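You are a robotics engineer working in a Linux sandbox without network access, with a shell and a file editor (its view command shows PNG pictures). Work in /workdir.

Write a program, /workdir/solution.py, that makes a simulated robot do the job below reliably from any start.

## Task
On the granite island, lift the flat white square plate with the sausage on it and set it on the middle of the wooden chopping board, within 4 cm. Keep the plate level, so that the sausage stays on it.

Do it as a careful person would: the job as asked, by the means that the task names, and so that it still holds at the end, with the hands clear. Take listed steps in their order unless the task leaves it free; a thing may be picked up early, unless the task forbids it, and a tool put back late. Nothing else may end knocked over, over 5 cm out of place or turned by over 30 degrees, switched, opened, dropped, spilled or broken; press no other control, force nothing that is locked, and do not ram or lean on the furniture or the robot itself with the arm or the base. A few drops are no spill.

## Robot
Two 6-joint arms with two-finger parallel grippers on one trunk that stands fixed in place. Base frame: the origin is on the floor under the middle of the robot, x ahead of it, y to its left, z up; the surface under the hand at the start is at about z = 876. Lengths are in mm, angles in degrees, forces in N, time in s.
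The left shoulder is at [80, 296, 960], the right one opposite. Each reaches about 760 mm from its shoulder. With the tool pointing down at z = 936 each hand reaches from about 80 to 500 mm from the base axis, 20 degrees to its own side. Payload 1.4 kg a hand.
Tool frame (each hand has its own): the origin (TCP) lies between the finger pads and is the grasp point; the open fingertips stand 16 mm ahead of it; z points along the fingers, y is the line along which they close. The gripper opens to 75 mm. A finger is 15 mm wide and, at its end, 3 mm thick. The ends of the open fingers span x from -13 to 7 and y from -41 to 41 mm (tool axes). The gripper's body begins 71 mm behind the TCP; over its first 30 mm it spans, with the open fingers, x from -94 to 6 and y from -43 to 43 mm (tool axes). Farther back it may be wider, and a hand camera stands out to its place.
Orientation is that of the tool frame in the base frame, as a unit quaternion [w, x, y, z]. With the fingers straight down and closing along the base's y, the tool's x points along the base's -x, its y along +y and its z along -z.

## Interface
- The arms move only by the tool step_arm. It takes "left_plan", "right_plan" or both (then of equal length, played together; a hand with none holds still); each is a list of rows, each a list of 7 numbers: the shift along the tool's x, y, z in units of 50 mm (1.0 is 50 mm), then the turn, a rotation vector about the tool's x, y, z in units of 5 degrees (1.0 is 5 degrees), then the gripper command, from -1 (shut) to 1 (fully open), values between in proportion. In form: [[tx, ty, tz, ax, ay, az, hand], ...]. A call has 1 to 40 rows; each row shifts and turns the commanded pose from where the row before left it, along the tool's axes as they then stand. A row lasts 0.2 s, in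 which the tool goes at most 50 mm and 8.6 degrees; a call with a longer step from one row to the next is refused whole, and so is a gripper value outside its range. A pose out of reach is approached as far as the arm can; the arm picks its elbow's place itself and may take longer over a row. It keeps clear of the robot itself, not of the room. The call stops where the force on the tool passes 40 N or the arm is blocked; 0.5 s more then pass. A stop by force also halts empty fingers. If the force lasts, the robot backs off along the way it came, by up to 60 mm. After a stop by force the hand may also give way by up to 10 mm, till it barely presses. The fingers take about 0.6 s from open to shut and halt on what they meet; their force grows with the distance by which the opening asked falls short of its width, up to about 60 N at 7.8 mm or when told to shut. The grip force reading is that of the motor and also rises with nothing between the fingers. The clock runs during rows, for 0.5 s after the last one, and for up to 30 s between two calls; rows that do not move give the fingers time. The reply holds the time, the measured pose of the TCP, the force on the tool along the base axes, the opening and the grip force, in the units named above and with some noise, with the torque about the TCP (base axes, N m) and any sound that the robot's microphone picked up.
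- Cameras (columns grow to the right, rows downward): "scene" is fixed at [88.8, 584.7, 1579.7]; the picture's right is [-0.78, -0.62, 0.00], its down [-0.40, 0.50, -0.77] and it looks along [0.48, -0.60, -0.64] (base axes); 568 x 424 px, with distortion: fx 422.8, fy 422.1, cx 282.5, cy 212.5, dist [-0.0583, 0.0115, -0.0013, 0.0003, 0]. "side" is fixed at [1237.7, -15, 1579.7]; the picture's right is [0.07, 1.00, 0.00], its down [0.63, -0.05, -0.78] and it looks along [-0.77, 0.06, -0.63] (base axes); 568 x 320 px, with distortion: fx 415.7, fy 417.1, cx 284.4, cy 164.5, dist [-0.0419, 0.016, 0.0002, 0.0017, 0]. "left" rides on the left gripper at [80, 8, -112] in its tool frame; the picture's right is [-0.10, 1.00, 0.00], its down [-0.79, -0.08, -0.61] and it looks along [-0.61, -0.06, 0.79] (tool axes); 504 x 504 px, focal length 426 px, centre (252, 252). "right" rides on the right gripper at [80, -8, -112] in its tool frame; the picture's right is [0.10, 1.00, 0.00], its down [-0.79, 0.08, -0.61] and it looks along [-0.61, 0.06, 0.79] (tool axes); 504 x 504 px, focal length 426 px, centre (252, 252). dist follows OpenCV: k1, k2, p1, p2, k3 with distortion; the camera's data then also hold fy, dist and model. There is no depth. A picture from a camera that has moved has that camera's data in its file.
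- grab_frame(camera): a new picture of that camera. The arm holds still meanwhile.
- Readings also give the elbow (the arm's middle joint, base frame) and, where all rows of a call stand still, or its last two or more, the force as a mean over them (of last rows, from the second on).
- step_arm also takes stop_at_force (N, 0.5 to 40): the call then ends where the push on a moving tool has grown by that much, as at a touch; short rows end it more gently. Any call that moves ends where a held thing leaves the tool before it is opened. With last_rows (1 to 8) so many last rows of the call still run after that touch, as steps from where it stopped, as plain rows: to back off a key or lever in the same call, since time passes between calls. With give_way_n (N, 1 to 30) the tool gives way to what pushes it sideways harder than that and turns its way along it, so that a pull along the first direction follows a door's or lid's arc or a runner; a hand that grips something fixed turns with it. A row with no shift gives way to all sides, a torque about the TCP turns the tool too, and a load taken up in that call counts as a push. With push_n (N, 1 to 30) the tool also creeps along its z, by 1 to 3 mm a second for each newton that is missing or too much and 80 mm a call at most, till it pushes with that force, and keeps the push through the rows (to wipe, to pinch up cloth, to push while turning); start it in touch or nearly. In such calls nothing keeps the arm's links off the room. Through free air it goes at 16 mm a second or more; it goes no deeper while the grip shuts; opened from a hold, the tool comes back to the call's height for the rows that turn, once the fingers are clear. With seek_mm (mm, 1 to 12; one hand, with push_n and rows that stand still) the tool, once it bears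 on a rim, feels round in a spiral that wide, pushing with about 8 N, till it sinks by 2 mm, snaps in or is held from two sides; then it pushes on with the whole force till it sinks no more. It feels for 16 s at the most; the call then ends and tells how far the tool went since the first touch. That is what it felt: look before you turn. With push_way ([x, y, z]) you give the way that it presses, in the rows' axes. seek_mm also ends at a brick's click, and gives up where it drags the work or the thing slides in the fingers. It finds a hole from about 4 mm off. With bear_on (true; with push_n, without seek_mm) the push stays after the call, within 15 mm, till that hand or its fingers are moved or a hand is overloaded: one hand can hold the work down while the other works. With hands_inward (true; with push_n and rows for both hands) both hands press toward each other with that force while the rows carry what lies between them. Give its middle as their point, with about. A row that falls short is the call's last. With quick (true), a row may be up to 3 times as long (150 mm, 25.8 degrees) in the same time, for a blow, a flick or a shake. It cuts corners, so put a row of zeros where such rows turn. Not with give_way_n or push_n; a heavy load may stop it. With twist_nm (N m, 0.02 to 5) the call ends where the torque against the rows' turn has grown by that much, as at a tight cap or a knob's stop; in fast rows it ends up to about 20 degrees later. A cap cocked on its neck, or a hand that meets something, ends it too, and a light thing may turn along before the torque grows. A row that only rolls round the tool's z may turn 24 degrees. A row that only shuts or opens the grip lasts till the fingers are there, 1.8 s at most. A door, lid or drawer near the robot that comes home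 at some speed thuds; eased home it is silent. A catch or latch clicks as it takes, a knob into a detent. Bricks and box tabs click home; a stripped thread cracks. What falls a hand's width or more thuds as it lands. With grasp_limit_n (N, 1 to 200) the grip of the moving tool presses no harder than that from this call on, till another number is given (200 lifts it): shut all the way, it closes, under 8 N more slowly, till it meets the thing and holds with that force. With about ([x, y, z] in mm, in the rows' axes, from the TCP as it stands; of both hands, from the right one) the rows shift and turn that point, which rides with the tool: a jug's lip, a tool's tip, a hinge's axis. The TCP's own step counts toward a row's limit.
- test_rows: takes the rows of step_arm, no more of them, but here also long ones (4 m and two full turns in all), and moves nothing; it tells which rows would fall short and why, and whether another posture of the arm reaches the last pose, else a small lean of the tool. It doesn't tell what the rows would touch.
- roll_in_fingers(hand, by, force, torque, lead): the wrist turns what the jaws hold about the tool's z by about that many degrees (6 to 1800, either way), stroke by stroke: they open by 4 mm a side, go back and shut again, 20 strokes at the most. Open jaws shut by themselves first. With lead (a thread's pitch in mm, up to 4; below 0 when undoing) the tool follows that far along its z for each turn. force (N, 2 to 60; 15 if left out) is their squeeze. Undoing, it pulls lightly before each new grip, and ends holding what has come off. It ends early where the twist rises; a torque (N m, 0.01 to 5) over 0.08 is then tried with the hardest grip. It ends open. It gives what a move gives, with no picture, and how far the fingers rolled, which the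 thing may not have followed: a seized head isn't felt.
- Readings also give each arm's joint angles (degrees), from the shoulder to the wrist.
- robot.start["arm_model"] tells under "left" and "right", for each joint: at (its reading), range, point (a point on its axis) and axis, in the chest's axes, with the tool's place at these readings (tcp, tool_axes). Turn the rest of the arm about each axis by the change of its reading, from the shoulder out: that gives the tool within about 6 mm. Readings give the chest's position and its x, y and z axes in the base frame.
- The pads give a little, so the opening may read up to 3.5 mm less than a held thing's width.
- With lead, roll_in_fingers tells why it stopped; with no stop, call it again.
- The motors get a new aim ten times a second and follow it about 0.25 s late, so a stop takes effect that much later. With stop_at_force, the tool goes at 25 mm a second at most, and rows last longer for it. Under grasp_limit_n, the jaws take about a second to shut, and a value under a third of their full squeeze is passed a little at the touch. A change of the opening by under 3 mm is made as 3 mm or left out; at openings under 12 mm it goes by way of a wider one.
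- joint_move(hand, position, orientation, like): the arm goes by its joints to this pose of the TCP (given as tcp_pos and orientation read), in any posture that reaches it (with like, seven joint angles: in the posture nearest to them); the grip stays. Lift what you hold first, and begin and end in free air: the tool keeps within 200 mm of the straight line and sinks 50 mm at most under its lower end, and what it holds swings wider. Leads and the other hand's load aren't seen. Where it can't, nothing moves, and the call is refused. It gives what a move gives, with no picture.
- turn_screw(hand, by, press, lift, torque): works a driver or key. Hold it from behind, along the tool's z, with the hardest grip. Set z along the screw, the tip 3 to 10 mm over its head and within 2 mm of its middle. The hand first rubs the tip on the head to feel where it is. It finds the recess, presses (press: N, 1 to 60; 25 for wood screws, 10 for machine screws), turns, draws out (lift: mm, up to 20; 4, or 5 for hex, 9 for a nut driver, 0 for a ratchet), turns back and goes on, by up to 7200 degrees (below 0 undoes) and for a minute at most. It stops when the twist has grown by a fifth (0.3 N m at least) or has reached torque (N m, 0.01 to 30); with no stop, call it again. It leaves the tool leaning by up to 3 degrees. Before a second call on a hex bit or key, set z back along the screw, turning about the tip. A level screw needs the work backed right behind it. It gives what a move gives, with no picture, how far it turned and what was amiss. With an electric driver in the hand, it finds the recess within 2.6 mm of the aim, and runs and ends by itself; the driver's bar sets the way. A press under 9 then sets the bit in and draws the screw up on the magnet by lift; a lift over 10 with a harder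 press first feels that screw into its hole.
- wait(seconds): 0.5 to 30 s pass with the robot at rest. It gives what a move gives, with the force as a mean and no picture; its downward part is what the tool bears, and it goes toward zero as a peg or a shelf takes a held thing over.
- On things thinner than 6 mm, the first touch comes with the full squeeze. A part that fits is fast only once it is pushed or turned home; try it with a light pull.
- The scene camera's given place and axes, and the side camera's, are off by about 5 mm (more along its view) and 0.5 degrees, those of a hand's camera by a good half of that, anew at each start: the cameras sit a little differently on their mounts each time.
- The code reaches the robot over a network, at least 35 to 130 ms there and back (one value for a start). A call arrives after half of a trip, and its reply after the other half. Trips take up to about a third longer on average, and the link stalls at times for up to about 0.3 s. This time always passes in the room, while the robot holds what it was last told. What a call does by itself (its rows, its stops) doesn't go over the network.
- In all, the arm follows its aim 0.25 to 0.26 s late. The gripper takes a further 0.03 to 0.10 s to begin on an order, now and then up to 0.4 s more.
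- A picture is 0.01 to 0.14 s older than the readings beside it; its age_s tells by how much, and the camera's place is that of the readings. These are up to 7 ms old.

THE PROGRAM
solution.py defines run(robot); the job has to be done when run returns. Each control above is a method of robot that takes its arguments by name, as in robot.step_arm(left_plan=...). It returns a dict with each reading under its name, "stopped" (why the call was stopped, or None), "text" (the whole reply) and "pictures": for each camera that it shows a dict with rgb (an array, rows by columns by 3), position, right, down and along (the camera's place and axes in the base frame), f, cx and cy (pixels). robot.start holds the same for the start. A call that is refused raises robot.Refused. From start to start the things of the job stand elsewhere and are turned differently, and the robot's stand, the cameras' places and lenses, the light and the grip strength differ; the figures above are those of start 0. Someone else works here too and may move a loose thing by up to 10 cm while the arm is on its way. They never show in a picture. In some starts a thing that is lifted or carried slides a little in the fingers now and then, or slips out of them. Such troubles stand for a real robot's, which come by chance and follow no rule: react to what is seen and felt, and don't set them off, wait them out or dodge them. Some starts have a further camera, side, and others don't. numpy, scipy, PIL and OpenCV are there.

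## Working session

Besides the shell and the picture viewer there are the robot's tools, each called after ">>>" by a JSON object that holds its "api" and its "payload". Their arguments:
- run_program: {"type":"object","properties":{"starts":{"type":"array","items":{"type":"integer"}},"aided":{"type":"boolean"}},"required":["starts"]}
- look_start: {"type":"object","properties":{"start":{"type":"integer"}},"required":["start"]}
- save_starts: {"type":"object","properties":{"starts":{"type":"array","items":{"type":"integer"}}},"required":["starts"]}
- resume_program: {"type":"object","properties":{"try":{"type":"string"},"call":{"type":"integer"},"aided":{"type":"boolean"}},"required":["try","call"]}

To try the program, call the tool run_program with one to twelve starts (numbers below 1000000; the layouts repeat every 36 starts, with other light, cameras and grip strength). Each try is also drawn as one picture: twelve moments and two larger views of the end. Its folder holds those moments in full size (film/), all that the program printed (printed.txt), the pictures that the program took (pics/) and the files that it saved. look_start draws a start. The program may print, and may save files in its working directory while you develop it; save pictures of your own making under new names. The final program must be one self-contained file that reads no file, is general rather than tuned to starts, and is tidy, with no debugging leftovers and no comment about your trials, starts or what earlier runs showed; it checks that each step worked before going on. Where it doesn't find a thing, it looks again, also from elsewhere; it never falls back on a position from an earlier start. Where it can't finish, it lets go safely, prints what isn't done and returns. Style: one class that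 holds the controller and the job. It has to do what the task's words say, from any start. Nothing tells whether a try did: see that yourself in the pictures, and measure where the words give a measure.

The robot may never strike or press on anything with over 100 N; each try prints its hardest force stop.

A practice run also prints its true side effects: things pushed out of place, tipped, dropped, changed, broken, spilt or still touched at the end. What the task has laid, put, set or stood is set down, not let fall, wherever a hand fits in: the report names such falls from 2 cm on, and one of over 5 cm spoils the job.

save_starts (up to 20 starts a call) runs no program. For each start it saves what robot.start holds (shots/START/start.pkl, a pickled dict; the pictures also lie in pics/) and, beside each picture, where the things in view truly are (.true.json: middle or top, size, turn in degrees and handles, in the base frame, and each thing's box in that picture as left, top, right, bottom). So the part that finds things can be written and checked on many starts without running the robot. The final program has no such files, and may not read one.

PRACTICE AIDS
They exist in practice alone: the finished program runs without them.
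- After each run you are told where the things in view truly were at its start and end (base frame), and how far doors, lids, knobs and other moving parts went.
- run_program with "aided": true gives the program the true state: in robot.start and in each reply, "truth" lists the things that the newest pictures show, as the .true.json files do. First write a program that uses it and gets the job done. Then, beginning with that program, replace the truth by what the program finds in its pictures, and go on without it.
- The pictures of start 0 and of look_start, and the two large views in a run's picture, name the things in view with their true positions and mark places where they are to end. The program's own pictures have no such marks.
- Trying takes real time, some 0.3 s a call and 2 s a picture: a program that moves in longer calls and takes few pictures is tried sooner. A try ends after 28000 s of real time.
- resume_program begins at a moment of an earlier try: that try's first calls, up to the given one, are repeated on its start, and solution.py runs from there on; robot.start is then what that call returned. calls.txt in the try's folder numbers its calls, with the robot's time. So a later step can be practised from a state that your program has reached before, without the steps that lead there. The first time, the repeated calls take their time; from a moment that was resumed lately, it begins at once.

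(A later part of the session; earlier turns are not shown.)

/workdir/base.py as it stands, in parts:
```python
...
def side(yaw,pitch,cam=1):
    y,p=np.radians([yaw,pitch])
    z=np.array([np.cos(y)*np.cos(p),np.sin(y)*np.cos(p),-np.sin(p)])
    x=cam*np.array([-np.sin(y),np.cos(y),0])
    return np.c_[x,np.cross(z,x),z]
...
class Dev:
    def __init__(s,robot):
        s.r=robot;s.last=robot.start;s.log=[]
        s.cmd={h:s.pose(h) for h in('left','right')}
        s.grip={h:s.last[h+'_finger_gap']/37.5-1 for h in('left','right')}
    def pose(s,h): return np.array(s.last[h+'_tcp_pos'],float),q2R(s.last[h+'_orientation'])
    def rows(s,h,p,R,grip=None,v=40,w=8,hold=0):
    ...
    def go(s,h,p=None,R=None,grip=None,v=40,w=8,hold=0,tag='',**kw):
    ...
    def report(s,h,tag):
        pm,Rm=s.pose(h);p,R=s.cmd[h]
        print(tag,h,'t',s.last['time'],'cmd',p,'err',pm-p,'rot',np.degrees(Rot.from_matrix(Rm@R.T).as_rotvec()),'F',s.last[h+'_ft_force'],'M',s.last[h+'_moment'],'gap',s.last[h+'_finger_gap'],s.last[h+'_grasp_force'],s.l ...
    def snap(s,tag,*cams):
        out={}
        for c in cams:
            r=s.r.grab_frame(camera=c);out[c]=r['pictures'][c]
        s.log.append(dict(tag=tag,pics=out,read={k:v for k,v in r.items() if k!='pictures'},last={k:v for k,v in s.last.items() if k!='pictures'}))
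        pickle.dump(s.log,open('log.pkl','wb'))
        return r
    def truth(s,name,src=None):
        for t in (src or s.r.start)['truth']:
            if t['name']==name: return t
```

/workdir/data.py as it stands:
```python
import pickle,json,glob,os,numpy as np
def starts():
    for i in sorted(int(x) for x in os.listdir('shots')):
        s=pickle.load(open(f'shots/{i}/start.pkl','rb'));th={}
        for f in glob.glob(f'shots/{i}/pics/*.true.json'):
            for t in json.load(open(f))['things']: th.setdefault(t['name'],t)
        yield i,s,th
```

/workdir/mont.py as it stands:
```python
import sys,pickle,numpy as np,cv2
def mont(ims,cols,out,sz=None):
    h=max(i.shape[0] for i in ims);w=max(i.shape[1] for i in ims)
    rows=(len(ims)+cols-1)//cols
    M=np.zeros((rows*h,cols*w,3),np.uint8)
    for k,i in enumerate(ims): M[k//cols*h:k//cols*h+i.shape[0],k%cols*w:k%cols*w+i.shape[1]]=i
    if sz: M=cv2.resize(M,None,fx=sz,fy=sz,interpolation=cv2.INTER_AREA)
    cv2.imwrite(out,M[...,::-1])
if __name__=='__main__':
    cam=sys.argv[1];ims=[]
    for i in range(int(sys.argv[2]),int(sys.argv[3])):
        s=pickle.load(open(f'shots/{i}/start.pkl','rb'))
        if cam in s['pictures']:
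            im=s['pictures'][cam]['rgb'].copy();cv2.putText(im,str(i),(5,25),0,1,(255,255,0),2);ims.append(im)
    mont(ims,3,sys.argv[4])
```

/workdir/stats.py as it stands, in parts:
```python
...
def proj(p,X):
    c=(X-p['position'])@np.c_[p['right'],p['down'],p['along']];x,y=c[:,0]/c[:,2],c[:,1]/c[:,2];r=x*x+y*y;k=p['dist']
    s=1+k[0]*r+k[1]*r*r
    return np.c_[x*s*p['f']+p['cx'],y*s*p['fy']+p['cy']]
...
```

```bash
cd /workdir; cat > vis.py <<'E'
import cv2
import numpy as np
from scipy.ndimage import map_coordinates
from scipy.spatial.transform import Rotation

COUNTER_Z = 914.0
PLATE_HALF = 113.5
PLATE_HEIGHT = 22.0
PLATE_POWER = 4.6
BOARD_HALF = np.array([180.0, 125.0])
BOARD_HEIGHT = 22.0
UP = np.array([0.0, 0.0, 1.0])


class Vision:
    @staticmethod
    def turn(degrees):
        return Rotation.from_rotvec(np.radians(degrees)).as_matrix()

    @staticmethod
    def turn_of(matrix):
        return np.degrees(Rotation.from_matrix(matrix).as_rotvec())

    @staticmethod
    def ramp(values, low, high):
        return np.clip((values - low) / (high - low), 0.0, 1.0)

    @staticmethod
    def project(view, points):
        local = (points - view["position"]) @ view["axes"]
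        depth = np.maximum(local[:, 2], 1.0)
        x, y = local[:, 0] / depth, local[:, 1] / depth
        k1, k2, p1, p2, k3 = view["dist"]
        r2 = np.minimum(x * x + y * y, 1.5)
        scale = 1 + r2 * (k1 + r2 * (k2 + r2 * k3))
        u = x * scale + 2 * p1 * x * y + p2 * (r2 + 2 * x * x)
        v = y * scale + 2 * p2 * x * y + p1 * (r2 + 2 * y * y)
        return np.c_[u, v] * view["focal"] + view["centre"]

    @staticmethod
    def sample(image, pixels):
        return map_coordinates(image, [pixels[..., 1], pixels[..., 0]], order=1, mode="constant")

    def pose(self, hand):
        w, x, y, z = self.state[hand + "_orientation"]
        return np.array(self.state[hand + "_tcp_pos"], float), Rotation.from_quat([x, y, z, w]).as_matrix()

    def joint_points(self, hand):
        model = self.arm_model[hand]
        axes, shift, points = np.eye(3), np.zeros(3), []
        for angle, at, point, axis in zip(self.state[hand + "_joint angles"], model["at"], model["point"], model["axis"]):
            points.append(axes @ point + shift)
            step = self.turn(np.array(axis) * (angle - at))
            shift = shift + axes @ (point - step @ point)
            axes = axes @ step
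        return np.array(points) + self.state["chest position"]

    def clear_mask(self, view, shape):
        mask = np.ones(shape, np.uint8)
        for hand in ("left", "right"):
            tcp, axes = self.pose(hand)
            half = self.state[hand + "_finger_gap"] / 2
            parts = [[(x, s * (half + y), z) for x, y, z in
                      [(-4, 0, 16), (4, 0, 16), (-4, 3, 16), (4, 3, 16), (-22, 0, 0), (5, 0, -5), (-75, 0, -50), (-8, 0, -60), (-8, 33, -48), (-70, 33, -48), (-8, 33, -60)]]
                     for s in (-1, 1)]
            parts.append([(x, y, z) for x in (-94, 6) for y in (-55, 55) for z in (-62, -90)])
            for part in parts:
                points = tcp + np.array(part, float) @ axes.T
                if ((points - view["position"]) @ view["axes"][:, 2]).min() > 5:
                    hull = cv2.convexHull(self.project(view, points).clip(-5000, 5000).astype(np.int32))
                    cv2.fillConvexPoly(mask, hull, 0)
                    cv2.polylines(mask, [hull], True, 0, 20 if hand == view["name"] else 8)
            if hand == view["name"]:
                continue
            joints = self.joint_points(hand)
            body, lens = tcp + axes @ [-44, 0, -100], tcp + axes @ [90, 0, -120]
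            links = [(joints[0], joints[3], 45), (joints[3], joints[4], 45), (joints[4], joints[5], 45),
                     (joints[6], body, 42), (body, lens, 22)]
            for start, end, radius in links:
                points = np.linspace(start, end, 12)
                depths = (points - view["position"]) @ view["axes"][:, 2]
                for pixel, depth in zip(self.project(view, points), depths):
                    if depth > 60 and abs(pixel).max() < 5000:
                        cv2.circle(mask, tuple(int(c) for c in pixel), int(radius * view["focal"][0] / depth), 0, -1)
        return mask.astype(np.float32)

    def make_view(self, name, picture):
        view = {"name": name, "position": np.array(picture["position"], float),
                "axes": np.c_[picture["right"], picture["down"], picture["along"]],
                "focal": np.array([picture["f"], picture.get("fy", picture["f"])]),
                "centre": np.array([picture["cx"], picture["cy"]]) - 0.5,
                "dist": picture.get("dist", np.zeros(5))}
        rgb = cv2.GaussianBlur(picture["rgb"].astype(np.float32), (0, 0), 0.8) + 4
        red, green, blue = np.log(rgb).transpose(2, 0, 1)
        level = rgb / np.percentile(rgb[..., 1], 98.5)
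        view["white"] = self.ramp(abs(red - blue), 0.32, 0.2) * self.ramp(level.min(2), 0.45, 0.65)
        view["wood"] = (self.ramp(red - blue, 0.15, 0.3) * self.ramp(2 * green - red - blue, -0.14, -0.03)
                        * self.ramp(level[..., 1], 0.3, 0.45))
        view["meat"] = self.ramp(red - green, 0.3, 0.5) * self.ramp(level[..., 0], 0.3, 0.45)
        view["plate_edge"] = level[..., 2]
        view["board_edge"] = view["wood"] * 0.5
        view["clear"] = self.clear_mask(view, red.shape)
        return view

    @staticmethod
    def outline(thing, count=160):
        """Points round the top edge of the plate or board, in its own frame, and their outward normals."""
        if thing == "plate":
            angle = np.linspace(0, 2 * np.pi, count, endpoint=False)
            ray = np.c_[np.cos(angle), np.sin(angle)]
            points = PLATE_HALF * ray / np.linalg.norm(ray, PLATE_POWER, axis=1, keepdims=True)
            normals = np.sign(ray) * abs(ray) ** (PLATE_POWER - 1)
            normals /= np.linalg.norm(normals, axis=1, keepdims=True)
        else:
            normals = np.repeat([[1.0, 0], [0, 1], [-1, 0], [0, -1]], count // 4, axis=0)
            run = np.tile(np.linspace(-0.92, 0.92, count // 4), 4)[:, None]
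            points = (normals + run * normals[:, ::-1] * [-1, 1]) * BOARD_HALF
        return np.c_[points, np.zeros(count)], np.c_[normals, np.zeros(count)]

    def candidates(self, view, thing, height, count=3):
        """Likely resting poses of the thing, from sliding its shape over the picture as seen from above."""
        cell = 6.0
        xs, ys = np.arange(150, 1200, cell), np.arange(-600, 850, cell)
        grid = np.stack([*np.meshgrid(xs, ys), np.full((len(ys), len(xs)), height)], -1)
        pixels = self.project(view, grid.reshape(-1, 3)).reshape(len(ys), len(xs), 2)
        seen = self.sample(view["clear"], pixels) * ((grid - view["position"]) @ view["axes"][:, 2] > 30)
        match = (2 * self.sample(view["white" if thing == "plate" else "wood"], pixels) - 1) * seen
        edge = self.outline(thing)[0]
        size = int(np.linalg.norm(edge, axis=1).max() / cell) + 9
        yaws = np.arange(-45, 45, 10) if thing == "plate" else np.arange(-90, 90, 6)
        scores = []
        for yaw in yaws:
            inside = np.zeros((2 * size + 1,) * 2, np.float32)
            cv2.fillConvexPoly(inside, np.rint((edge @ self.turn(yaw * UP).T)[:, :2] / cell + size).astype(np.int32), 1)
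            ring = cv2.dilate(inside, np.ones((9, 9))) - inside
            scores.append(cv2.filter2D(match, -1, inside / inside.sum() - 0.5 * ring / ring.sum(), borderType=cv2.BORDER_CONSTANT))
        score, best_yaw = np.max(scores, 0), yaws[np.argmax(scores, 0)]
        found = []
        for _ in range(count):
            row, column = np.unravel_index(score.argmax(), score.shape)
            if score[row, column] < 0.15:
                break
            found.append((grid[row, column], self.turn(best_yaw[row, column] * UP)))
            score[np.linalg.norm(grid - grid[row, column], axis=2) < 90] = -1
        return found

    def fit(self, view, thing, guess, spread, reach):
        """Pull the thing's outline onto the picture's edges.

        spread: how far the pose may stray from the guess (x, y, z in mm, turns about them in degrees).
        reach: the widest search for an edge, in pixels.
        """
        points, normals = self.outline(thing)
        centre, axes = guess
        if thing == "board":
            facing = ((view["position"] - centre) @ axes - points) * normals
            points = points - np.outer(facing.sum(1) > 0, UP) * (BOARD_HEIGHT - 2)
        colour = view["white" if thing == "plate" else "wood"]
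        spread = np.array(spread, float)

        def place(x, local):
            return self.project(view, centre + x[:3] + local @ (self.turn(x[3:]) @ axes).T)

        x = np.zeros(6)
        for radius in np.maximum(reach * 0.7 ** np.arange(12), 4.0):
            pixels = place(x, points)
            along = place(x, points + np.cross(UP, normals)) - pixels
            out = along[:, ::-1] * [-1, 1] / np.maximum(np.linalg.norm(along, axis=1, keepdims=True), 1e-9)
            out *= np.sign(((place(x, points + normals) - pixels) * out).sum(1, keepdims=True))
            steps = np.arange(-radius, radius + 0.1, 0.5)
            line = pixels[:, None] + steps[:, None] * out[:, None]
            gap = out[:, None]
            drop = self.sample(view[thing + "_edge"], line - 1.5 * gap) - self.sample(view[thing + "_edge"], line + 1.5 * gap)
            drop *= self.sample(colour, line - 3 * gap) * (self.sample(view["clear"], line + 2 * gap) > 0.99)
            if thing == "plate":
                drop *= 1 - 0.7 * self.sample(colour, line + 4 * gap)
            pick = (drop * (1 - 0.5 * (steps / radius) ** 2)).argmax(1)
            strength = self.ramp(drop[np.arange(len(pick)), pick], 0.04, 0.15)
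            target = pixels + steps[pick, None] * out
            for _ in range(3):
                miss = ((target - place(x, points)) * out).sum(1)
                slope = np.stack([((place(x + 0.05 * d, points) - place(x, points)) * out).sum(1) / 0.05 for d in np.eye(6)], 1)
                weight = strength / (1 + (miss / (0.25 * radius)) ** 2) ** 2 / max(0.25 * radius, 2.0) ** 2
                info = slope.T @ (slope * weight[:, None]) + np.diag(spread ** -2)
                x = x + np.linalg.solve(info, slope.T @ (weight * miss) - x / spread ** 2)
        miss = ((target - place(x, points)) * out).sum(1)
        visible = self.sample(view["clear"], place(x, points)) > 0.99
        good = (strength > 0.3) & (abs(miss) < 2.0) & visible
        inner = place(x, np.concatenate([self.outline(thing)[0] * s for s in np.linspace(0.1, 0.9, 9)]))
        shown = self.sample(view["clear"], inner)
        share = lambda name: (self.sample(view[name], inner) * shown).sum() / max(shown.sum(), 1)
        return {"centre": centre + x[:3], "axes": self.turn(x[3:]) @ axes, "support": good.mean(),
                "agree": good.sum() / max(visible.sum(), 1), "doubt": np.sqrt(np.diag(np.linalg.inv(info))),
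                "fill": share("white" if thing == "plate" else "wood"), "meat": share("meat"), "pix": place(x, points), "good": good}
E
cat > tvis.py <<'E'
import time,sys
from vis import *
from data import starts
np.set_printoptions(precision=1,suppress=True,linewidth=200)
for i,s,th in starts():
    V=Vision();V.state=s;V.arm_model=s['arm_model']
    for c in('scene','side'):
        if c not in s['pictures']: continue
        t=time.time();v=V.make_view(c,s['pictures'][c]);o=f'{i} {c[:2]}'
        for thing,T,Y in(('plate',np.array(th['square plate']['centre'])+[0,0,11],th['square plate']['yaw']),('board',np.array(th['board']['top']),th['board']['yaw'])):
            fs=[V.fit(v,thing,g,[50,50,6,.5,.5,15],12) for g in V.candidates(v,thing,936)]
            fs.sort(key=lambda f:-f['support']*f['fill'])
            f=fs[0];m=90 if thing=='plate' else 180
            o+=f" | {f['centre']-T} {(V.turn_of(f['axes'])[2]-Y+m/2)%m-m/2:.1f} s{f['support']:.2f} a{f['agree']:.2f} f{f['fill']:.2f} m{f['meat']:.2f} 2nd "+' '.join(f"({g['support']:.2f} {g['agree']:.2f} {g['fill']:.2f} {g['meat']:.2f})" for g in fs[1:2])
        print(o,f'{time.time()-t:.1f}s')
E
python3 tvis.py
```

```text
0 sc | [-2.3  6.5 -2.9] -0.1 s0.74 a0.74 f0.58 m0.28 2nd (0.41 0.41 1.00 0.00) | [ 6.7 -2.5 -6.7] -0.3 s0.70 a0.78 f1.00 m0.00 2nd (0.19 0.20 0.83 0.00) 0.3s
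0 si | [ 1.1 -2.8  4.7] 0.5 s1.00 a1.00 f0.69 m0.27 2nd (0.29 0.29 0.84 0.06) | [-1.2 -3.7  6. ] 0.5 s1.00 a1.00 f1.00 m0.00 2nd (0.38 0.38 0.85 0.09) 0.3s
1 sc | [10.  15.1 -6.9] 0.3 s1.00 a1.00 f0.69 m0.26 2nd (0.31 0.58 0.89 0.02) | [ 5.3 11.4 -3.2] -0.1 s1.00 a1.00 f1.00 m0.00 2nd (0.39 0.39 0.86 0.06) 0.3s
1 si | [-3.3 -2.   0.2] 0.1 s0.97 a0.97 f0.68 m0.24 2nd (0.26 0.28 0.77 0.08) | [-2.9 -9.9 -2.5] -0.6 s0.92 a1.00 f1.00 m0.00 2nd (0.38 0.38 0.84 0.09) 0.3s
2 sc | [ 2.4 -0.8 -2.4] 0.9 s1.00 a1.00 f0.64 m0.31 2nd (0.33 0.81 0.58 0.00) | [-5.6  5.6 -4.9] 0.6 s0.99 a0.99 f1.00 m0.00 2nd (0.40 0.49 0.90 0.07) 0.3s
2 si | [10.1  7.  -0.5] 0.8 s1.00 a1.00 f0.71 m0.24 2nd (0.17 0.28 0.84 0.00) | [ 5.9  2.4 -2.2] 0.7 s0.65 a0.99 f1.00 m0.00 2nd (0.35 0.53 0.89 0.05) 0.3s
3 sc | [9.7 1.9 0.7] 0.6 s1.00 a1.00 f0.69 m0.26 2nd (0.31 0.31 0.65 0.25) | [ 3.8  2.1 -2.2] 0.3 s0.96 a0.96 f1.00 m0.01 2nd (0.39 0.39 0.86 0.11) 0.3s
3 si | [ 6.9 -1.8  1.5] 0.7 s1.00 a1.00 f0.71 m0.23 2nd (0.29 0.29 0.62 0.31) | [ 6.7 -4.1  2.7] -0.5 s0.91 a0.94 f1.00 m0.00 2nd (0.40 0.40 0.86 0.05) 0.3s
4 sc | [-0.1  3.7  0.9] 0.3 s1.00 a1.00 f0.67 m0.26 2nd (0.27 0.27 0.63 0.24) | [ 0.8 13.  -4.9] -0.1 s1.00 a1.00 f1.00 m0.01 2nd (0.39 0.39 0.85 0.06) 0.3s
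4 si | [ 3.6  0.4 -2.3] 0.8 s1.00 a1.00 f0.62 m0.25 2nd (0.34 0.34 0.91 0.05) | [13.8 -3.9 -3.3] 0.1 s0.80 a0.80 f0.99 m0.00 2nd (0.27 0.27 0.83 0.05) 0.3s
5 sc | [ 2.3 -6.2  2.3] 0.7 s1.00 a1.00 f0.72 m0.24 2nd (0.29 0.54 0.91 0.02) | [ -6.5 -11.7  -3.6] 0.1 s0.72 a0.94 f1.00 m0.00 2nd (0.36 0.39 0.85 0.05) 0.3s
5 si | [1.1 4.7 2. ] 0.6 s1.00 a1.00 f0.60 m0.32 2nd (0.29 0.29 0.50 0.08) | [-9.6  5.  -1.8] -0.6 s1.00 a1.00 f1.00 m0.00 2nd (0.38 0.38 0.85 0.09) 0.3s
6 sc | [-4.3  4.4  3.3] 0.6 s1.00 a1.00 f0.57 m0.37 2nd (0.23 0.26 0.40 0.09) | [-9.8  8.6  4.1] 0.5 s1.00 a1.00 f1.00 m0.00 2nd (0.41 0.41 0.84 0.08) 0.3s
6 si | [ -1.8 -17.    3.8] -0.5 s1.00 a1.00 f0.58 m0.27 2nd (0.44 0.44 0.95 0.00) | [ 10.9 -22.5  -0.8] -0.2 s1.00 a1.00 f1.00 m0.00 2nd (0.39 0.39 0.84 0.07) 0.3s
7 sc | [21.1  6.7 -2.1] 0.6 s1.00 a1.00 f0.73 m0.23 2nd (0.42 0.42 0.77 0.02) | [16.4  0.6 -4.5] -0.9 s0.96 a0.96 f1.00 m0.00 2nd (0.39 0.39 0.86 0.05) 0.3s
7 si | [1.6 3.2 2.9] 0.8 s1.00 a1.00 f0.64 m0.31 2nd (0.62 0.62 0.41 0.01) | [-2.1  8.   3.1] -0.4 s1.00 a1.00 f1.00 m0.00 2nd (0.40 0.40 0.86 0.09) 0.3s
8 sc | [-0.5 -0.2 -1.1] 0.5 s1.00 a1.00 f0.61 m0.32 2nd (0.26 0.26 0.67 0.04) | [-9.4 -1.  -5.7] -0.4 s0.93 a0.93 f1.00 m0.00 2nd (0.37 0.37 0.85 0.08) 0.3s
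8 si | [-3.9 12.4 -2. ] 1.1 s1.00 a1.00 f0.74 m0.21 2nd (0.28 0.32 0.68 0.00) | [-5.   8.5 -0.1] -0.2 s0.79 a1.00 f1.00 m0.00 2nd (0.34 0.37 0.83 0.11) 0.3s
9 sc | [  8.9 -13.6  -1.8] 0.5 s0.87 a0.99 f0.71 m0.22 2nd (0.18 0.18 0.60 0.05) | [14.1 -3.4 -2.9] 0.5 s0.76 a0.76 f0.99 m0.00 2nd (0.23 0.23 0.82 0.04) 0.3s
9 si | [-9.1  8.1 -4.1] 0.2 s1.00 a1.00 f0.58 m0.27 2nd (0.39 0.39 0.91 0.01) | [ 6.6 -2.2 -5.3] 0.3 s0.72 a0.72 f1.00 m0.00 2nd (0.38 0.38 0.83 0.09) 0.3s
10 sc | [12.3  4.4  1.2] 0.1 s1.00 a1.00 f0.61 m0.35 2nd (0.21 0.21 0.61 0.25) | [ 6.6 10.1 -0.1] -0.2 s0.97 a0.97 f1.00 m0.00 2nd (0.39 0.39 0.83 0.07) 0.3s
10 si | [-3.4 -1.5 -5.2] 0.3 s1.00 a1.00 f0.72 m0.23 2nd (0.26 0.26 0.87 0.03) | [ 5.3  5.9 -4. ] -0.2 s0.79 a0.84 f0.98 m0.00 2nd (0.26 0.31 0.87 0.06) 0.3s
11 sc | [ 3.4  4.9 -3.7] 0.2 s1.00 a1.00 f0.70 m0.25 2nd (0.19 0.19 0.62 0.24) | [ 3.5  3.2 -0.9] -0.7 s0.85 a0.99 f1.00 m0.00 2nd (0.41 0.49 0.93 0.01) 0.3s
11 si | [ 8.5 -0.6 -1.4] 0.1 s1.00 a1.00 f0.65 m0.28 2nd (0.13 0.36 0.87 0.00) | [11.3 11.2 -2.7] -1.1 s0.96 a0.96 f1.00 m0.00 2nd (0.43 0.43 0.91 0.07) 0.3s
12 sc | [ 3.2 -1.2 -6. ] 0.3 s0.94 a0.94 f0.63 m0.30 2nd (0.23 0.23 0.56 0.27) | [  0.1  12.2 -10.9] -0.0 s0.99 a0.99 f1.00 m0.00 2nd (0.42 0.42 0.87 0.05) 0.3s
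12 si | [-1.8  6.6  0.7] 0.6 s1.00 a1.00 f0.73 m0.23 2nd (0.23 0.31 0.82 0.00) | [-3.3  4.  -0.3] -0.7 s0.74 a1.00 f1.00 m0.00 2nd (0.29 0.34 0.84 0.04) 0.3s
13 sc | [-2.3 -2.9 -4.1] 0.0 s0.97 a1.00 f0.58 m0.21 2nd (0.33 0.33 0.92 0.03) | [ 10.2  -9.9 -11.8] -0.3 s0.95 a0.95 f0.97 m0.00 2nd (0.38 0.38 0.81 0.03) 0.3s
13 si | [ 3.6 -2.8 -0.4] 0.6 s1.00 a1.00 f0.67 m0.28 2nd (0.26 0.26 0.73 0.07) | [ 1.4 -0.  -2.3] -0.1 s1.00 a1.00 f1.00 m0.00 2nd (0.40 0.44 0.86 0.06) 0.3s
14 sc | [ 11.7  -0.  -14.1] 0.7 s1.00 a1.00 f0.72 m0.24 2nd (0.16 0.37 0.82 0.00) | [  1.7  -7.1 -19.4] 1.0 s0.91 a1.00 f1.00 m0.00 2nd (0.19 0.26 0.87 0.05) 0.3s
14 si | [-6.1  5.   2.2] 0.2 s1.00 a1.00 f0.58 m0.34 2nd (0.14 0.36 0.61 0.33) | [-8.9  6.7  3.4] 0.3 s1.00 a1.00 f1.00 m0.08 2nd (1.00 1.00 1.00 0.08) 0.3s
15 sc | [ 4.5  9.6 -3.8] 0.5 s1.00 a1.00 f0.62 m0.25 2nd (0.27 0.27 0.89 0.02) | [ 12.7   2.6 -10.8] -0.5 s0.95 a0.98 f1.00 m0.00 2nd (0.31 0.34 0.85 0.06) 0.3s
15 si | [-5.9 -4.6 -5.4] 0.3 s1.00 a1.00 f0.72 m0.22 2nd (0.16 0.16 0.73 0.05) | [  1.8   6.4 -14.2] -0.6 s1.00 a1.00 f1.00 m0.00 2nd (0.32 0.32 0.86 0.06) 0.3s
16 sc | [ 8.7 -6.6 -6.4] 0.9 s0.97 a0.97 f0.60 m0.33 2nd (0.23 0.23 0.73 0.07) | [ 4.  -2.2 -5.7] 0.6 s1.00 a1.00 f1.00 m0.00 2nd (0.39 0.39 0.86 0.04) 0.3s
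16 si | [ 7.6  3.6 -0.2] 0.7 s1.00 a1.00 f0.70 m0.25 2nd (0.31 0.31 0.69 0.05) | [ 5.6  1.  -0. ] 0.1 s0.72 a1.00 f1.00 m0.00 2nd (0.34 0.57 1.00 0.00) 0.3s
17 sc | [-1.1 -6.1  0.7] 0.1 s1.00 a1.00 f0.60 m0.21 2nd (0.21 0.21 0.89 0.02) | [ 12.9 -11.   -5.8] -0.2 s1.00 a1.00 f1.00 m0.00 2nd (0.38 0.38 0.83 0.05) 0.3s
17 si | [-2.8  8.3  5.1] 0.3 s1.00 a1.00 f0.64 m0.31 2nd (0.31 0.31 0.73 0.06) | [-7.   7.5  2.3] -0.2 s1.00 a1.00 f1.00 m0.00 2nd (0.41 0.41 0.86 0.08) 0.3s
18 sc | [-7.2 -7.4 -0.9] 0.0 s1.00 a1.00 f0.61 m0.23 2nd (0.33 0.33 0.82 0.05) | [ 4.6 -9.2  0.1] 0.1 s0.74 a0.74 f1.00 m0.00 2nd (0.39 0.39 0.87 0.03) 0.3s
18 si | [ 1.   2.1 -3.8] 0.9 s1.00 a1.00 f0.67 m0.27 2nd (0.34 1.00 0.74 0.00) | [ 1.5 13.2 -6.4] 0.4 s1.00 a1.00 f1.00 m0.00 2nd (0.38 0.38 0.90 0.05) 0.3s
19 sc | [-5.4 10.1 -0.3] 0.2 s1.00 a1.00 f0.70 m0.23 2nd (1.00 1.00 0.70 0.23) | [-2.9  4.6 -0.8] -0.2 s1.00 a1.00 f1.00 m0.00 2nd (0.42 0.42 0.91 0.05) 0.3s
19 si | [-0.9  5.  -0.7] 0.5 s1.00 a1.00 f0.64 m0.23 2nd (0.39 0.39 0.80 0.06) | [ 7.4 -0.8 -5.9] 0.7 s0.99 a0.99 f1.00 m0.00 2nd (0.38 0.38 0.84 0.07) 0.3s
20 sc | [  0.4   5.7 -17.1] 0.1 s1.00 a1.00 f0.63 m0.23 2nd (0.30 0.30 0.82 0.04) | [ -1.2   3.9 -13.4] -0.3 s0.74 a0.74 f1.00 m0.00 2nd (0.19 0.21 0.84 0.05) 0.3s
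20 si | [-5.1 -3.2  3.5] 0.4 s1.00 a1.00 f0.66 m0.29 2nd (0.30 0.30 0.63 0.03) | [-14.4  -4.9  -0.8] 0.1 s1.00 a1.00 f1.00 m0.00 2nd (0.39 0.39 0.86 0.06) 0.3s
21 sc | [ 3.4 11.5 -7.2] 0.3 s1.00 a1.00 f0.62 m0.26 2nd (0.31 0.31 0.89 0.06) | [ 13.8   5.4 -10.7] -0.3 s1.00 a1.00 f1.00 m0.00 2nd (0.20 0.20 0.86 0.02) 0.3s
21 si | [ 7.8  2.1 -4.1] 0.1 s0.92 a0.92 f0.69 m0.26 2nd (0.92 0.92 0.69 0.26) | [ 4.1  3.6 -8.4] -0.4 s1.00 a1.00 f1.00 m0.01 2nd (0.39 0.39 0.84 0.06) 0.3s
22 sc | [  8.7 -10.   -2.3] 0.5 s1.00 a1.00 f0.66 m0.28 2nd (0.28 0.58 0.49 0.00) | [ 6.7 -8.1 -2.5] -0.3 s1.00 a1.00 f1.00 m0.00 2nd (0.40 0.40 0.87 0.08) 0.3s
22 si | [ 4.7  4.9 -2.3] 0.1 s1.00 a1.00 f0.69 m0.23 2nd (0.24 0.24 0.60 0.33) | [ 3.2  0.8 -1.4] -0.9 s0.69 a1.00 f1.00 m0.01 2nd (0.42 0.75 1.00 0.01) 0.3s
23 sc | [145.  -54.7   0.9] -40.4 s0.49 a0.49 f0.96 m0.04 2nd (0.73 0.73 0.58 0.28) | [24.1  1.   3.1] -0.2 s0.96 a0.96 f1.00 m0.00 2nd (0.38 0.38 0.86 0.02) 0.3s
23 si | [153.9 -14.7  -0.4] -44.7 s0.39 a0.39 f0.98 m0.00 2nd (0.39 0.39 0.95 0.03) | [18.  -1.4 -7.2] 0.6 s1.00 a1.00 f1.00 m0.00 2nd (0.99 0.99 1.00 0.00) 0.3s
24 sc | [ 2.4  9.  -4.1] 0.9 s1.00 a1.00 f0.69 m0.25 2nd (0.23 0.23 0.59 0.21) | [-0.  14.4 -2.9] -0.1 s1.00 a1.00 f1.00 m0.00 2nd (0.38 0.38 0.86 0.06) 0.3s
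24 si | [ 2.8 -0.1  2.4] -0.1 s1.00 a1.00 f0.63 m0.23 2nd (0.33 0.33 0.88 0.06) | [13.4 -5.3 -2. ] -0.8 s0.93 a0.93 f0.99 m0.00 2nd (0.42 0.42 0.84 0.00) 0.3s
25 sc | [0.2 3.6 0.3] 0.2 s1.00 a1.00 f0.71 m0.24 2nd (0.17 0.31 0.73 0.00) | [-0.7  2.4  1. ] -0.2 s0.82 a0.99 f1.00 m0.00 2nd (0.42 0.69 0.97 0.02) 0.3s
25 si | [-0.6  1.3 -1.6] 0.5 s1.00 a1.00 f0.68 m0.25 2nd (0.30 0.30 0.91 0.01) | [ 5.1 16.9 -9.1] -0.5 s1.00 a1.00 f1.00 m0.00 2nd (0.33 0.33 0.85 0.08) 0.3s
26 sc | [ 1.3  4.6 -5.9] 0.4 s1.00 a1.00 f0.60 m0.24 2nd (0.26 0.26 0.74 0.08) | [11.6 -1.1 -2.6] 0.6 s0.64 a0.69 f0.98 m0.00 2nd (0.19 0.23 0.84 0.04) 0.3s
26 si | [ 1.3  3.9 -1.2] 0.8 s0.97 a0.97 f0.64 m0.30 2nd (0.41 0.99 0.60 0.00) | [-1.3 20.9 -7.2] 0.7 s1.00 a1.00 f1.00 m0.00 2nd (0.39 0.39 0.86 0.07) 0.3s
27 sc | [-17.9  -5.6  -0.4] 0.2 s1.00 a1.00 f0.67 m0.26 2nd (0.60 0.60 0.37 0.00) | [-18.7  -0.4  -4.8] -0.6 s1.00 a1.00 f1.00 m0.00 2nd (0.40 0.40 0.88 0.08) 0.3s
27 si | [ 0.  -1.7  1. ] 0.5 s0.99 a0.99 f0.62 m0.26 2nd (0.50 0.50 0.51 0.17) | [10.9 -4.8 -1.4] -0.0 s1.00 a1.00 f1.00 m0.00 2nd (0.40 0.40 0.85 0.03) 0.3s
28 sc | [ 8.1 -3.7  7.3] 0.4 s1.00 a1.00 f0.62 m0.26 2nd (0.29 0.29 0.91 0.03) | [19.3 -7.5 -0.2] -0.3 s1.00 a1.00 f1.00 m0.00 2nd (0.38 0.40 0.86 0.05) 0.3s
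28 si | [ 3.1  3.6 -1. ] 0.6 s1.00 a1.00 f0.63 m0.32 2nd (0.56 0.56 0.37 0.01) | [-3.4 13.4 -2.8] 0.4 s1.00 a1.00 f1.00 m0.00 2nd (0.41 0.41 0.87 0.09) 0.3s
29 sc | [-1.1 -9.7  0.3] 0.4 s1.00 a1.00 f0.70 m0.25 2nd (0.19 0.19 0.65 0.10) | [-6.4 -9.  -4.4] -0.2 s1.00 a1.00 f1.00 m0.00 2nd (0.38 0.38 0.85 0.03) 0.3s
29 si | [ 2.9 -0.4  1.9] 0.3 s1.00 a1.00 f0.67 m0.24 2nd (0.56 0.56 0.35 0.00) | [ 3.8 -5.1  0.9] -0.2 s0.98 a0.99 f1.00 m0.00 2nd (0.37 0.53 0.91 0.07) 0.3s
30 sc | [ 1.7 -9.7 -2.3] 0.4 s1.00 a1.00 f0.71 m0.23 2nd (0.25 0.25 0.77 0.07) | [10.5 -6.1 -5.8] -0.4 s0.78 a0.78 f1.00 m0.01 2nd (0.38 0.38 0.83 0.02) 0.3s
30 si | [ 2.8 -7.5  0.6] 0.3 s0.84 a0.84 f0.60 m0.24 2nd (0.33 0.33 0.82 0.07) | [ 23.2 -13.6  -8.3] -1.0 s1.00 a1.00 f1.00 m0.00 2nd (0.45 0.46 0.94 0.00) 0.3s
31 sc | [ 8.2  2.  -1.9] 0.4 s0.84 a0.97 f0.67 m0.24 2nd (0.84 0.97 0.67 0.24) | [20.1 14.3 -6.4] -0.1 s1.00 a1.00 f1.00 m0.00 2nd (0.44 0.44 0.88 0.08) 0.3s
31 si | [-1.5 -1.   1.6] 0.8 s0.83 a0.83 f0.61 m0.24 2nd (0.38 0.38 0.91 0.05) | [ 7.  -1.9  5.4] 0.7 s0.93 a0.93 f1.00 m0.00 2nd (0.39 0.39 0.87 0.07) 0.3s
32 sc | [14.5  2.7 -2.8] 0.5 s1.00 a1.00 f0.66 m0.27 2nd (1.00 1.00 0.66 0.27) | [ 9.  -0.5 -4.3] -0.2 s0.95 a0.96 f1.00 m0.03 2nd (0.38 0.42 0.84 0.06) 0.3s
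32 si | [7.3 2.1 1.9] 0.0 s1.00 a1.00 f0.51 m0.37 2nd (0.11 0.40 0.77 0.17) | [ 4.4 11.8 -1.1] -0.4 s0.78 a0.78 f0.99 m0.24 2nd (0.52 0.52 0.93 0.25) 0.3s
33 sc | [ 3.5 -8.2 -4.7] 0.3 s1.00 a1.00 f0.60 m0.26 2nd (0.26 0.26 0.63 0.09) | [ 20.4 -10.2  -8.4] -0.6 s0.81 a0.81 f0.99 m0.00 2nd (0.20 0.20 0.85 0.10) 0.3s
33 si | [-1.2  4.  -0.2] 0.7 s0.88 a0.98 f0.72 m0.22 2nd (0.40 0.40 0.43 0.06) | [10.  15.7 -0.7] -0.8 s0.92 a0.92 f0.98 m0.00 2nd (0.38 0.38 0.93 0.01) 0.3s
34 sc | [-4.9 -4.9 -1.1] 0.6 s1.00 a1.00 f0.56 m0.37 2nd (0.51 0.51 0.30 0.00) | [-13.5  -0.6  -1.1] 0.2 s1.00 a1.00 f1.00 m0.03 2nd (0.41 0.43 0.86 0.14) 0.3s
34 si | [ 1.1 -3.8 -2.9] 1.1 s1.00 a1.00 f0.67 m0.27 2nd (0.51 0.51 0.39 0.00) | [-6.6 -7.5 -5.5] 0.1 s0.91 a0.99 f1.00 m0.01 2nd (0.39 0.41 0.86 0.12) 0.3s
35 sc | [13.1  1.8  2.1] 0.2 s1.00 a1.00 f0.73 m0.23 2nd (0.31 0.35 0.81 0.01) | [ 9.  -3.1 -2.1] -0.7 s0.78 a1.00 f1.00 m0.00 2nd (0.39 0.39 0.84 0.06) 0.3s
35 si | [ 2.8  6.8 -0.8] 0.4 s1.00 a1.00 f0.62 m0.33 2nd (0.37 0.55 0.76 0.06) | [-4.5 12.6 -3.4] -0.4 s1.00 a1.00 f1.00 m0.00 2nd (0.41 0.41 0.87 0.08) 0.3s
36 sc | [3.9 2.4 2.8] 0.5 s1.00 a1.00 f0.67 m0.26 2nd (0.28 0.28 0.58 0.11) | [ 1.5 13.9 -0.5] 0.5 s1.00 a1.00 f1.00 m0.00 2nd (0.39 0.39 0.85 0.10) 0.3s
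36 si | [-1.2  4.3 -2.3] 1.3 s0.82 a0.82 f0.62 m0.26 2nd (0.41 0.41 0.91 0.06) | [10.8  1.2  1. ] 0.7 s0.74 a0.74 f0.98 m0.00 2nd (0.20 0.20 0.84 0.07) 0.3s
37 sc | [-1.   7.2 -4.2] 0.8 s1.00 a1.00 f0.65 m0.26 2nd (0.24 0.24 0.85 0.07) | [  3.3   1.8 -10.6] 0.3 s1.00 a1.00 f1.00 m0.00 2nd (0.39 0.39 0.84 0.10) 0.3s
37 si | [-1.7 11.4 -6.4] 0.8 s1.00 a1.00 f0.72 m0.23 2nd (0.80 0.80 0.31 0.00) | [-5.5  7.9 -4.9] -0.1 s0.85 a1.00 f1.00 m0.00 2nd (0.34 0.36 0.85 0.11) 0.3s
38 sc | [ 2.2 -8.8  0.1] 0.3 s1.00 a1.00 f0.61 m0.24 2nd (0.24 0.24 0.88 0.03) | [ 13.5 -13.5 -10.2] -0.3 s0.90 a0.97 f0.99 m0.00 2nd (0.39 0.39 0.83 0.00) 0.3s
38 si | [-0.6  1.9 -2.4] 0.2 s1.00 a1.00 f0.71 m0.23 2nd (0.29 0.68 0.67 0.04) | [-2.7 -5.4 -6.2] 0.3 s0.69 a0.99 f1.00 m0.00 2nd (0.32 0.50 0.90 0.03) 0.3s
39 sc | [11.4 10.4  6.1] 0.1 s1.00 a1.00 f0.58 m0.35 2nd (0.32 0.80 0.57 0.00) | [12.3 14.9  8.3] -0.1 s1.00 a1.00 f1.00 m0.00 2nd (0.38 0.54 0.92 0.07) 0.3s
39 si | [ 8.8  7.5 -0.1] 1.4 s0.99 a0.99 f0.69 m0.24 2nd (0.29 0.29 0.59 0.32) | [6.6 5.9 3.9] 0.1 s0.89 a0.89 f1.00 m0.01 2nd (0.38 0.51 0.89 0.09) 0.3s
```

```bash
cd /workdir; cat > exp.py <<'E'
DEPTH,PITCH,GAP,TIPH=20,28,32,3
class X(Dev,Vision):
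    pose=Dev.pose
    @property
    def state(s): return s.last
    def see(s,tag,guess=None,reach=25):
        r=s.snap(tag,'left');v=s.make_view('left',r['pictures']['left'])
        p,R=s.pose('left');v['position']=p+s.E@(v['position']-p);v['axes']=s.E@v['axes']
        gs=[guess] if guess else s.candidates(v,'plate',936)
        f=max((s.fit(v,'plate',g,[30,30,20,5,5,10],reach) for g in gs),key=lambda f:f['support']*(f['meat']>.1))
        s.log[-1].update(fit=f,E=s.E,guess=guess);pickle.dump(s.log,open('log.pkl','wb'))
        t=s.truth('square plate',r)
        print(' SEE',tag,f['centre'],s.turn_of(f['axes']),'sup %.2f agree %.2f'%(f['support'],f['agree']),'doubt',f['doubt'],'tool',(f['centre']-p)@(s.E@R),s.turn_of(side(0,0).T@(s.E@R)@np.eye(3)@np.eye(3)@np.eye(3))*0+s.turn_of(f['axes']@(s.E@R@side(0,PITCH).T).T),'TRUE',t and (t['centre'],t['yaw'],t['tilt'],t['foot_top_z']))
        return f
    def level(s,f):
        p,R=s.pose('left');n=f['axes'][:,2];D=s.turn(np.degrees(np.cross(n,UP)))
        s.E=D@s.E;print('  E',s.turn_of(s.E))
        return p+D@(f['centre']-p),D@f['axes']
    def to(s,p,R,**k):
        pm,Rm=s.pose('left');pc,Rc=s.cmd['left']
        return s.go('left',p,s.E.T@R,**k)
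def run(robot):
    d=X(robot);d.arm_model=robot.start['arm_model'];d.E=np.eye(3)
    P=np.array(d.truth('square plate')['centre']);B=np.array(d.truth('board')['top'])
    d.go('left',d.cmd['left'][0]*[1,1,0]+[0,0,1020],tag='up')
    d.go('right',d.cmd['right'][0]*[1,1,0]+[0,0,1020],tag='up')
    d.go('right',[330,-380,1080],side(20,0,-1),tag='obs')
    d.go('right',[P[0]-170,P[1]-230,1010],side(25,15,-1),tag='obs')
    d.go('left',[P[0]-165,P[1]+55,1060],side(10,38),tag='hi')
    g=d.level(d.see('hi'))
    def tcp(g,s,h,gap):
        R=g[1]@side(0,PITCH)
        return g[0]+g[1]@[-113.5+s,0,h-22]-R@[0,-gap/2-3,16],R
    d.to(*tcp(g,-15,25,GAP),grip=GAP/37.5-1,tag='pre')
    g=d.level(d.see('pre',g))
    d.to(*tcp(g,-15,TIPH,GAP),tag='pre2',v=15)
    g=d.level(d.see('pre2',g));d.snap('pre2','right')
    d.to(*tcp(g,DEPTH,TIPH,GAP),tag='in',v=8)
    d.see('in',g);d.snap('in','right')
    p,R=d.cmd['left']
    rows=[]
    for k in range(1,6):
        rows+=d.rows('left',p-R[:,1]*2*k,None,grip=(GAP*(1-k/5))/37.5-1)
    d.last=robot.step_arm(left_plan=rows+[[0]*6+[-1]]*3);d.report('left','shut')
    f=d.see('shut',g);d.snap('shut','right')
    for k in range(4):
        p0=d.pose('left')[0]
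        d.go('left',d.cmd['left'][0]+[0,0,15],v=5,tag='lift')
        f=d.see('lift%d'%k,(f['centre']+d.pose('left')[0]-p0,f['axes']),40);d.snap('lift%d'%k,'right')
    d.last=robot.wait(seconds=5);d.report('left','wait');f=d.see('wait',(f['centre'],f['axes']))
    d.snap('end','scene','side')
E
cat base.py vis.py exp.py > solution.py
cat > showlog.py <<'E'
import sys,pickle,cv2,numpy as np
from mont import mont
L=pickle.load(open(sys.argv[1]+'/log.pkl','rb'));cams=sys.argv[2].split(',');ims=[]
tags=sys.argv[4].split(',') if len(sys.argv)>4 else None
for e in L:
    if tags and e['tag'] not in tags: continue
    for c in cams:
        if c in e['pics']:
            p=e['pics'][c];im=p['rgb'].copy()
            if 'fit' in e:
                for u,g in zip(e['fit']['pix'],e['fit']['good']):
                    if abs(u).max()<2000: cv2.circle(im,(int(u[0]+.5),int(u[1]+.5)),2,(0,255,0) if g else (0,0,255),-1)
            if c in('left','right') and abs(p['right'][2])>abs(p['down'][2]): im=np.rot90(im,1 if p['right'][2]>0 else -1)
            im=np.ascontiguousarray(im);cv2.putText(im,e['tag']+' '+c,(5,20),0,.7,(255,255,0),2);ims.append(im)
mont(ims,int(sys.argv[3]),'v/a.png',.8)
E
```

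```text
(no output)
```

>>> {"api": "run_program", "payload": {"starts": [2], "aided": true}}

```text
start 2: the program ran to its end; ended at 31 s after 33 calls; force stops 0; side effects: plate is still touched; picture: runs/005_start2/film.png
truly, at the start (base frame, mm): square plate middle [528.0, -37.0, 925.0], turned 90.0 degrees; board top [608.0, 313.0, 936.0], turned 9.0 degrees; onion middle [453.0, -224.0, 947.0], turned 109.0 degrees; onion middle [517.0, -280.0, 952.0], turned 89.0 degrees; spice dish middle [217.0, 510.0, 930.0], turned 90.0 degrees; square bowl middle [525.0, -431.0, 945.0], turned 84.0 degrees; bay leaf middle [242.0, 537.0, 935.0], turned 48.0 degrees; smoked sausage middle [526.0, -38.0, 934.0]; tomato middle [607.0, -198.0, 948.0]; bay leaf middle [206.0, 545.0, 936.0], turned 108.0 degrees; wooden board middle [608.0, 313.0, 925.0], turned 9.0 degrees; tomato middle [675.0, -310.0, 947.0]; utensil crock middle [340.0, 620.0, 994.0], turned 90.0 degrees; vegetable cupboard drawer middle [595.0, -17.0, 758.0], slid to 0.0 (shut 0.0, open 370.0); ladle middle [540.0, -655.0, 958.0], turned -178.0 degrees
truly, at the end (base frame, mm): square plate middle [525.0, -36.0, 935.0], turned 89.0 degrees; board top [608.0, 313.0, 936.0], turned 9.0 degrees; smoked sausage middle [526.0, -39.0, 944.0]; onion middle [453.0, -224.0, 947.0], turned 109.0 degrees; onion middle [517.0, -280.0, 952.0], turned 89.0 degrees; square bowl middle [525.0, -431.0, 945.0], turned 84.0 degrees; tomato middle [607.0, -198.0, 948.0]; vegetable cupboard drawer middle [595.0, -17.0, 758.0], slid to 0.0 (shut 0.0, open 370.0); tomato middle [675.0, -310.0, 947.0]; wooden board middle [608.0, 313.0, 925.0], turned 9.0 degrees; ladle middle [540.0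, -655.0, 958.0], turned -178.0 degrees
truly, parts that move: vegetable cupboard drawer slides from 0 (shut) to 370 (open) mm: 0 at the start, 0 to 0 on the way, 0 at the end
.5 0.6 1.3] tool [  1.3  52.6 121.5] [0.3 0.  0. ] TRUE ([528.0, -37.0, 925.0], 90.0, 0, [914.0, 936.0])
  E [1.9 1.4 0. ]
in left t 15.9 cmd [421.3 -44.6 946.7] err [-3.2  1.8  3.4] rot [-0.  -0.2 -0. ] F [-3.4, 4.8, 0.2] M [0.01, 0.01, 0.04] gap 32.1 0.0 None []
 SEE in [521.6 -43.5 941.5] [ 0.2 -0.1  0.8] sup 0.37 agree 1.00 doubt [2.6 5.1 1.4 0.4 0.4 0.9] tool [-0.7 40.6 95.5] [0.2 0.2 0.8] TRUE ([528.0, -37.0, 925.0], 90.0, 0, [914.0, 936.0])
shut left t 18.4 cmd [416.8 -44.9 937.8] err [-0.  -0.3  7.1] rot [-0.4 -0.6  0.1] F [0.3, -0.3, 2.3] M [0.12, -0.21, -0.08] gap 2.7 53.0 None []
 SEE shut [517.8 -41.  945.6] [0.5 1.6 0.9] sup 0.29 agree 0.87 doubt [ 9.  12.3  3.8  0.8  0.9  4.1] tool [ 4.1 47.3 89.3] [0.8 2.2 0.8] TRUE ([531.0, -37.0, 927.0], 90.0, 1, [913.0, 940.0])
lift left t 19.9 cmd [416.8 -44.9 952.8] err [ 0.3 -0.7 -5.8] rot [-0.1 -0.3  0. ] F [2.0, -0.5, -3.0] M [-0.04, -0.25, -0.06] gap 2.7 53.4 None []
 SEE lift0 [515.5 -38.5 948.1] [0.6 2.3 0.8] sup 0.29 agree 0.85 doubt [ 9.1 12.1  3.8  0.8  0.9  4.5] tool [ 7.  46.8 86.5] [0.7 2.5 0.7] TRUE ([532.0, -37.0, 927.0], 91.0, 2, [912.0, 942.0])
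lift left t 21.4 cmd [416.8 -44.9 967.8] err [ -1.1   0.3 -15.3] rot [ 0.6  0.9 -0.4] F [0.8, -1.2, -4.7] M [-0.09, -0.12, 0.01] gap 2.7 53.4 None []
 SEE lift1 [514.5 -37.5 951.9] [1.4 3.7 1. ] sup 0.29 agree 0.84 doubt [10.3 16.2  4.8  1.   1.1  4.5] tool [ 7.6 47.1 86.7] [0.9 2.8 1.3] TRUE ([530.0, -37.0, 929.0], 90.0, 3, [910.0, 948.0])
lift left t 22.9 cmd [416.8 -44.9 982.8] err [ -2.7   1.6 -24. ] rot [ 1.8  2.4 -0.9] F [0.1, -0.3, -5.7] M [-0.06, 0.02, 0.05] gap 2.7 53.4 None []
 SEE lift2 [511.7 -36.  955.6] [ 2.7  5.3 -0.2] sup 0.28 agree 0.83 doubt [ 8.8 12.   4.6  1.   0.9  4.4] tool [ 8.6 46.4 85.8] [1.  2.9 0.6] TRUE ([527.0, -36.0, 932.0], 90.0, 5, [907.0, 957.0])
lift left t 24.4 cmd [416.8 -44.9 997.8] err [ -4.2   2.3 -32.5] rot [ 3.1  3.9 -1.4] F [1.0, 0.8, -6.3] M [-0.04, 0.17, 0.1] gap 2.7 52.8 None []
 SEE lift3 [508.9 -36.1 960. ] [4.1 7.2 0.2] sup 0.28 agree 0.83 doubt [ 8.9 11.9  5.2  1.1  1.   4.6] tool [ 8.6 46.  84.6] [1.1 3.2 1.5] TRUE ([525.0, -36.0, 935.0], 89.0, 7, [904.0, 966.0])
wait left t 30.2 cmd [416.8 -44.9 997.8] err [ -4.2   2.2 -32.2] rot [ 3.2  4.  -1.4] F [-0.1, -0.3, -6.1] M [-0.04, 0.24, 0.1] gap 2.7 52.7 None []
 SEE wait [507.5 -36.2 960.9] [4.3 7.4 0.2] sup 0.26 agree 0.81 doubt [10.1 16.1  6.1  1.3  1.2  4.5] tool [ 8.5 45.9 83. ] [1.3 3.3 1.6] TRUE ([525.0, -36.0, 935.0], 89.0, 8, [904.0, 966.0])
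```

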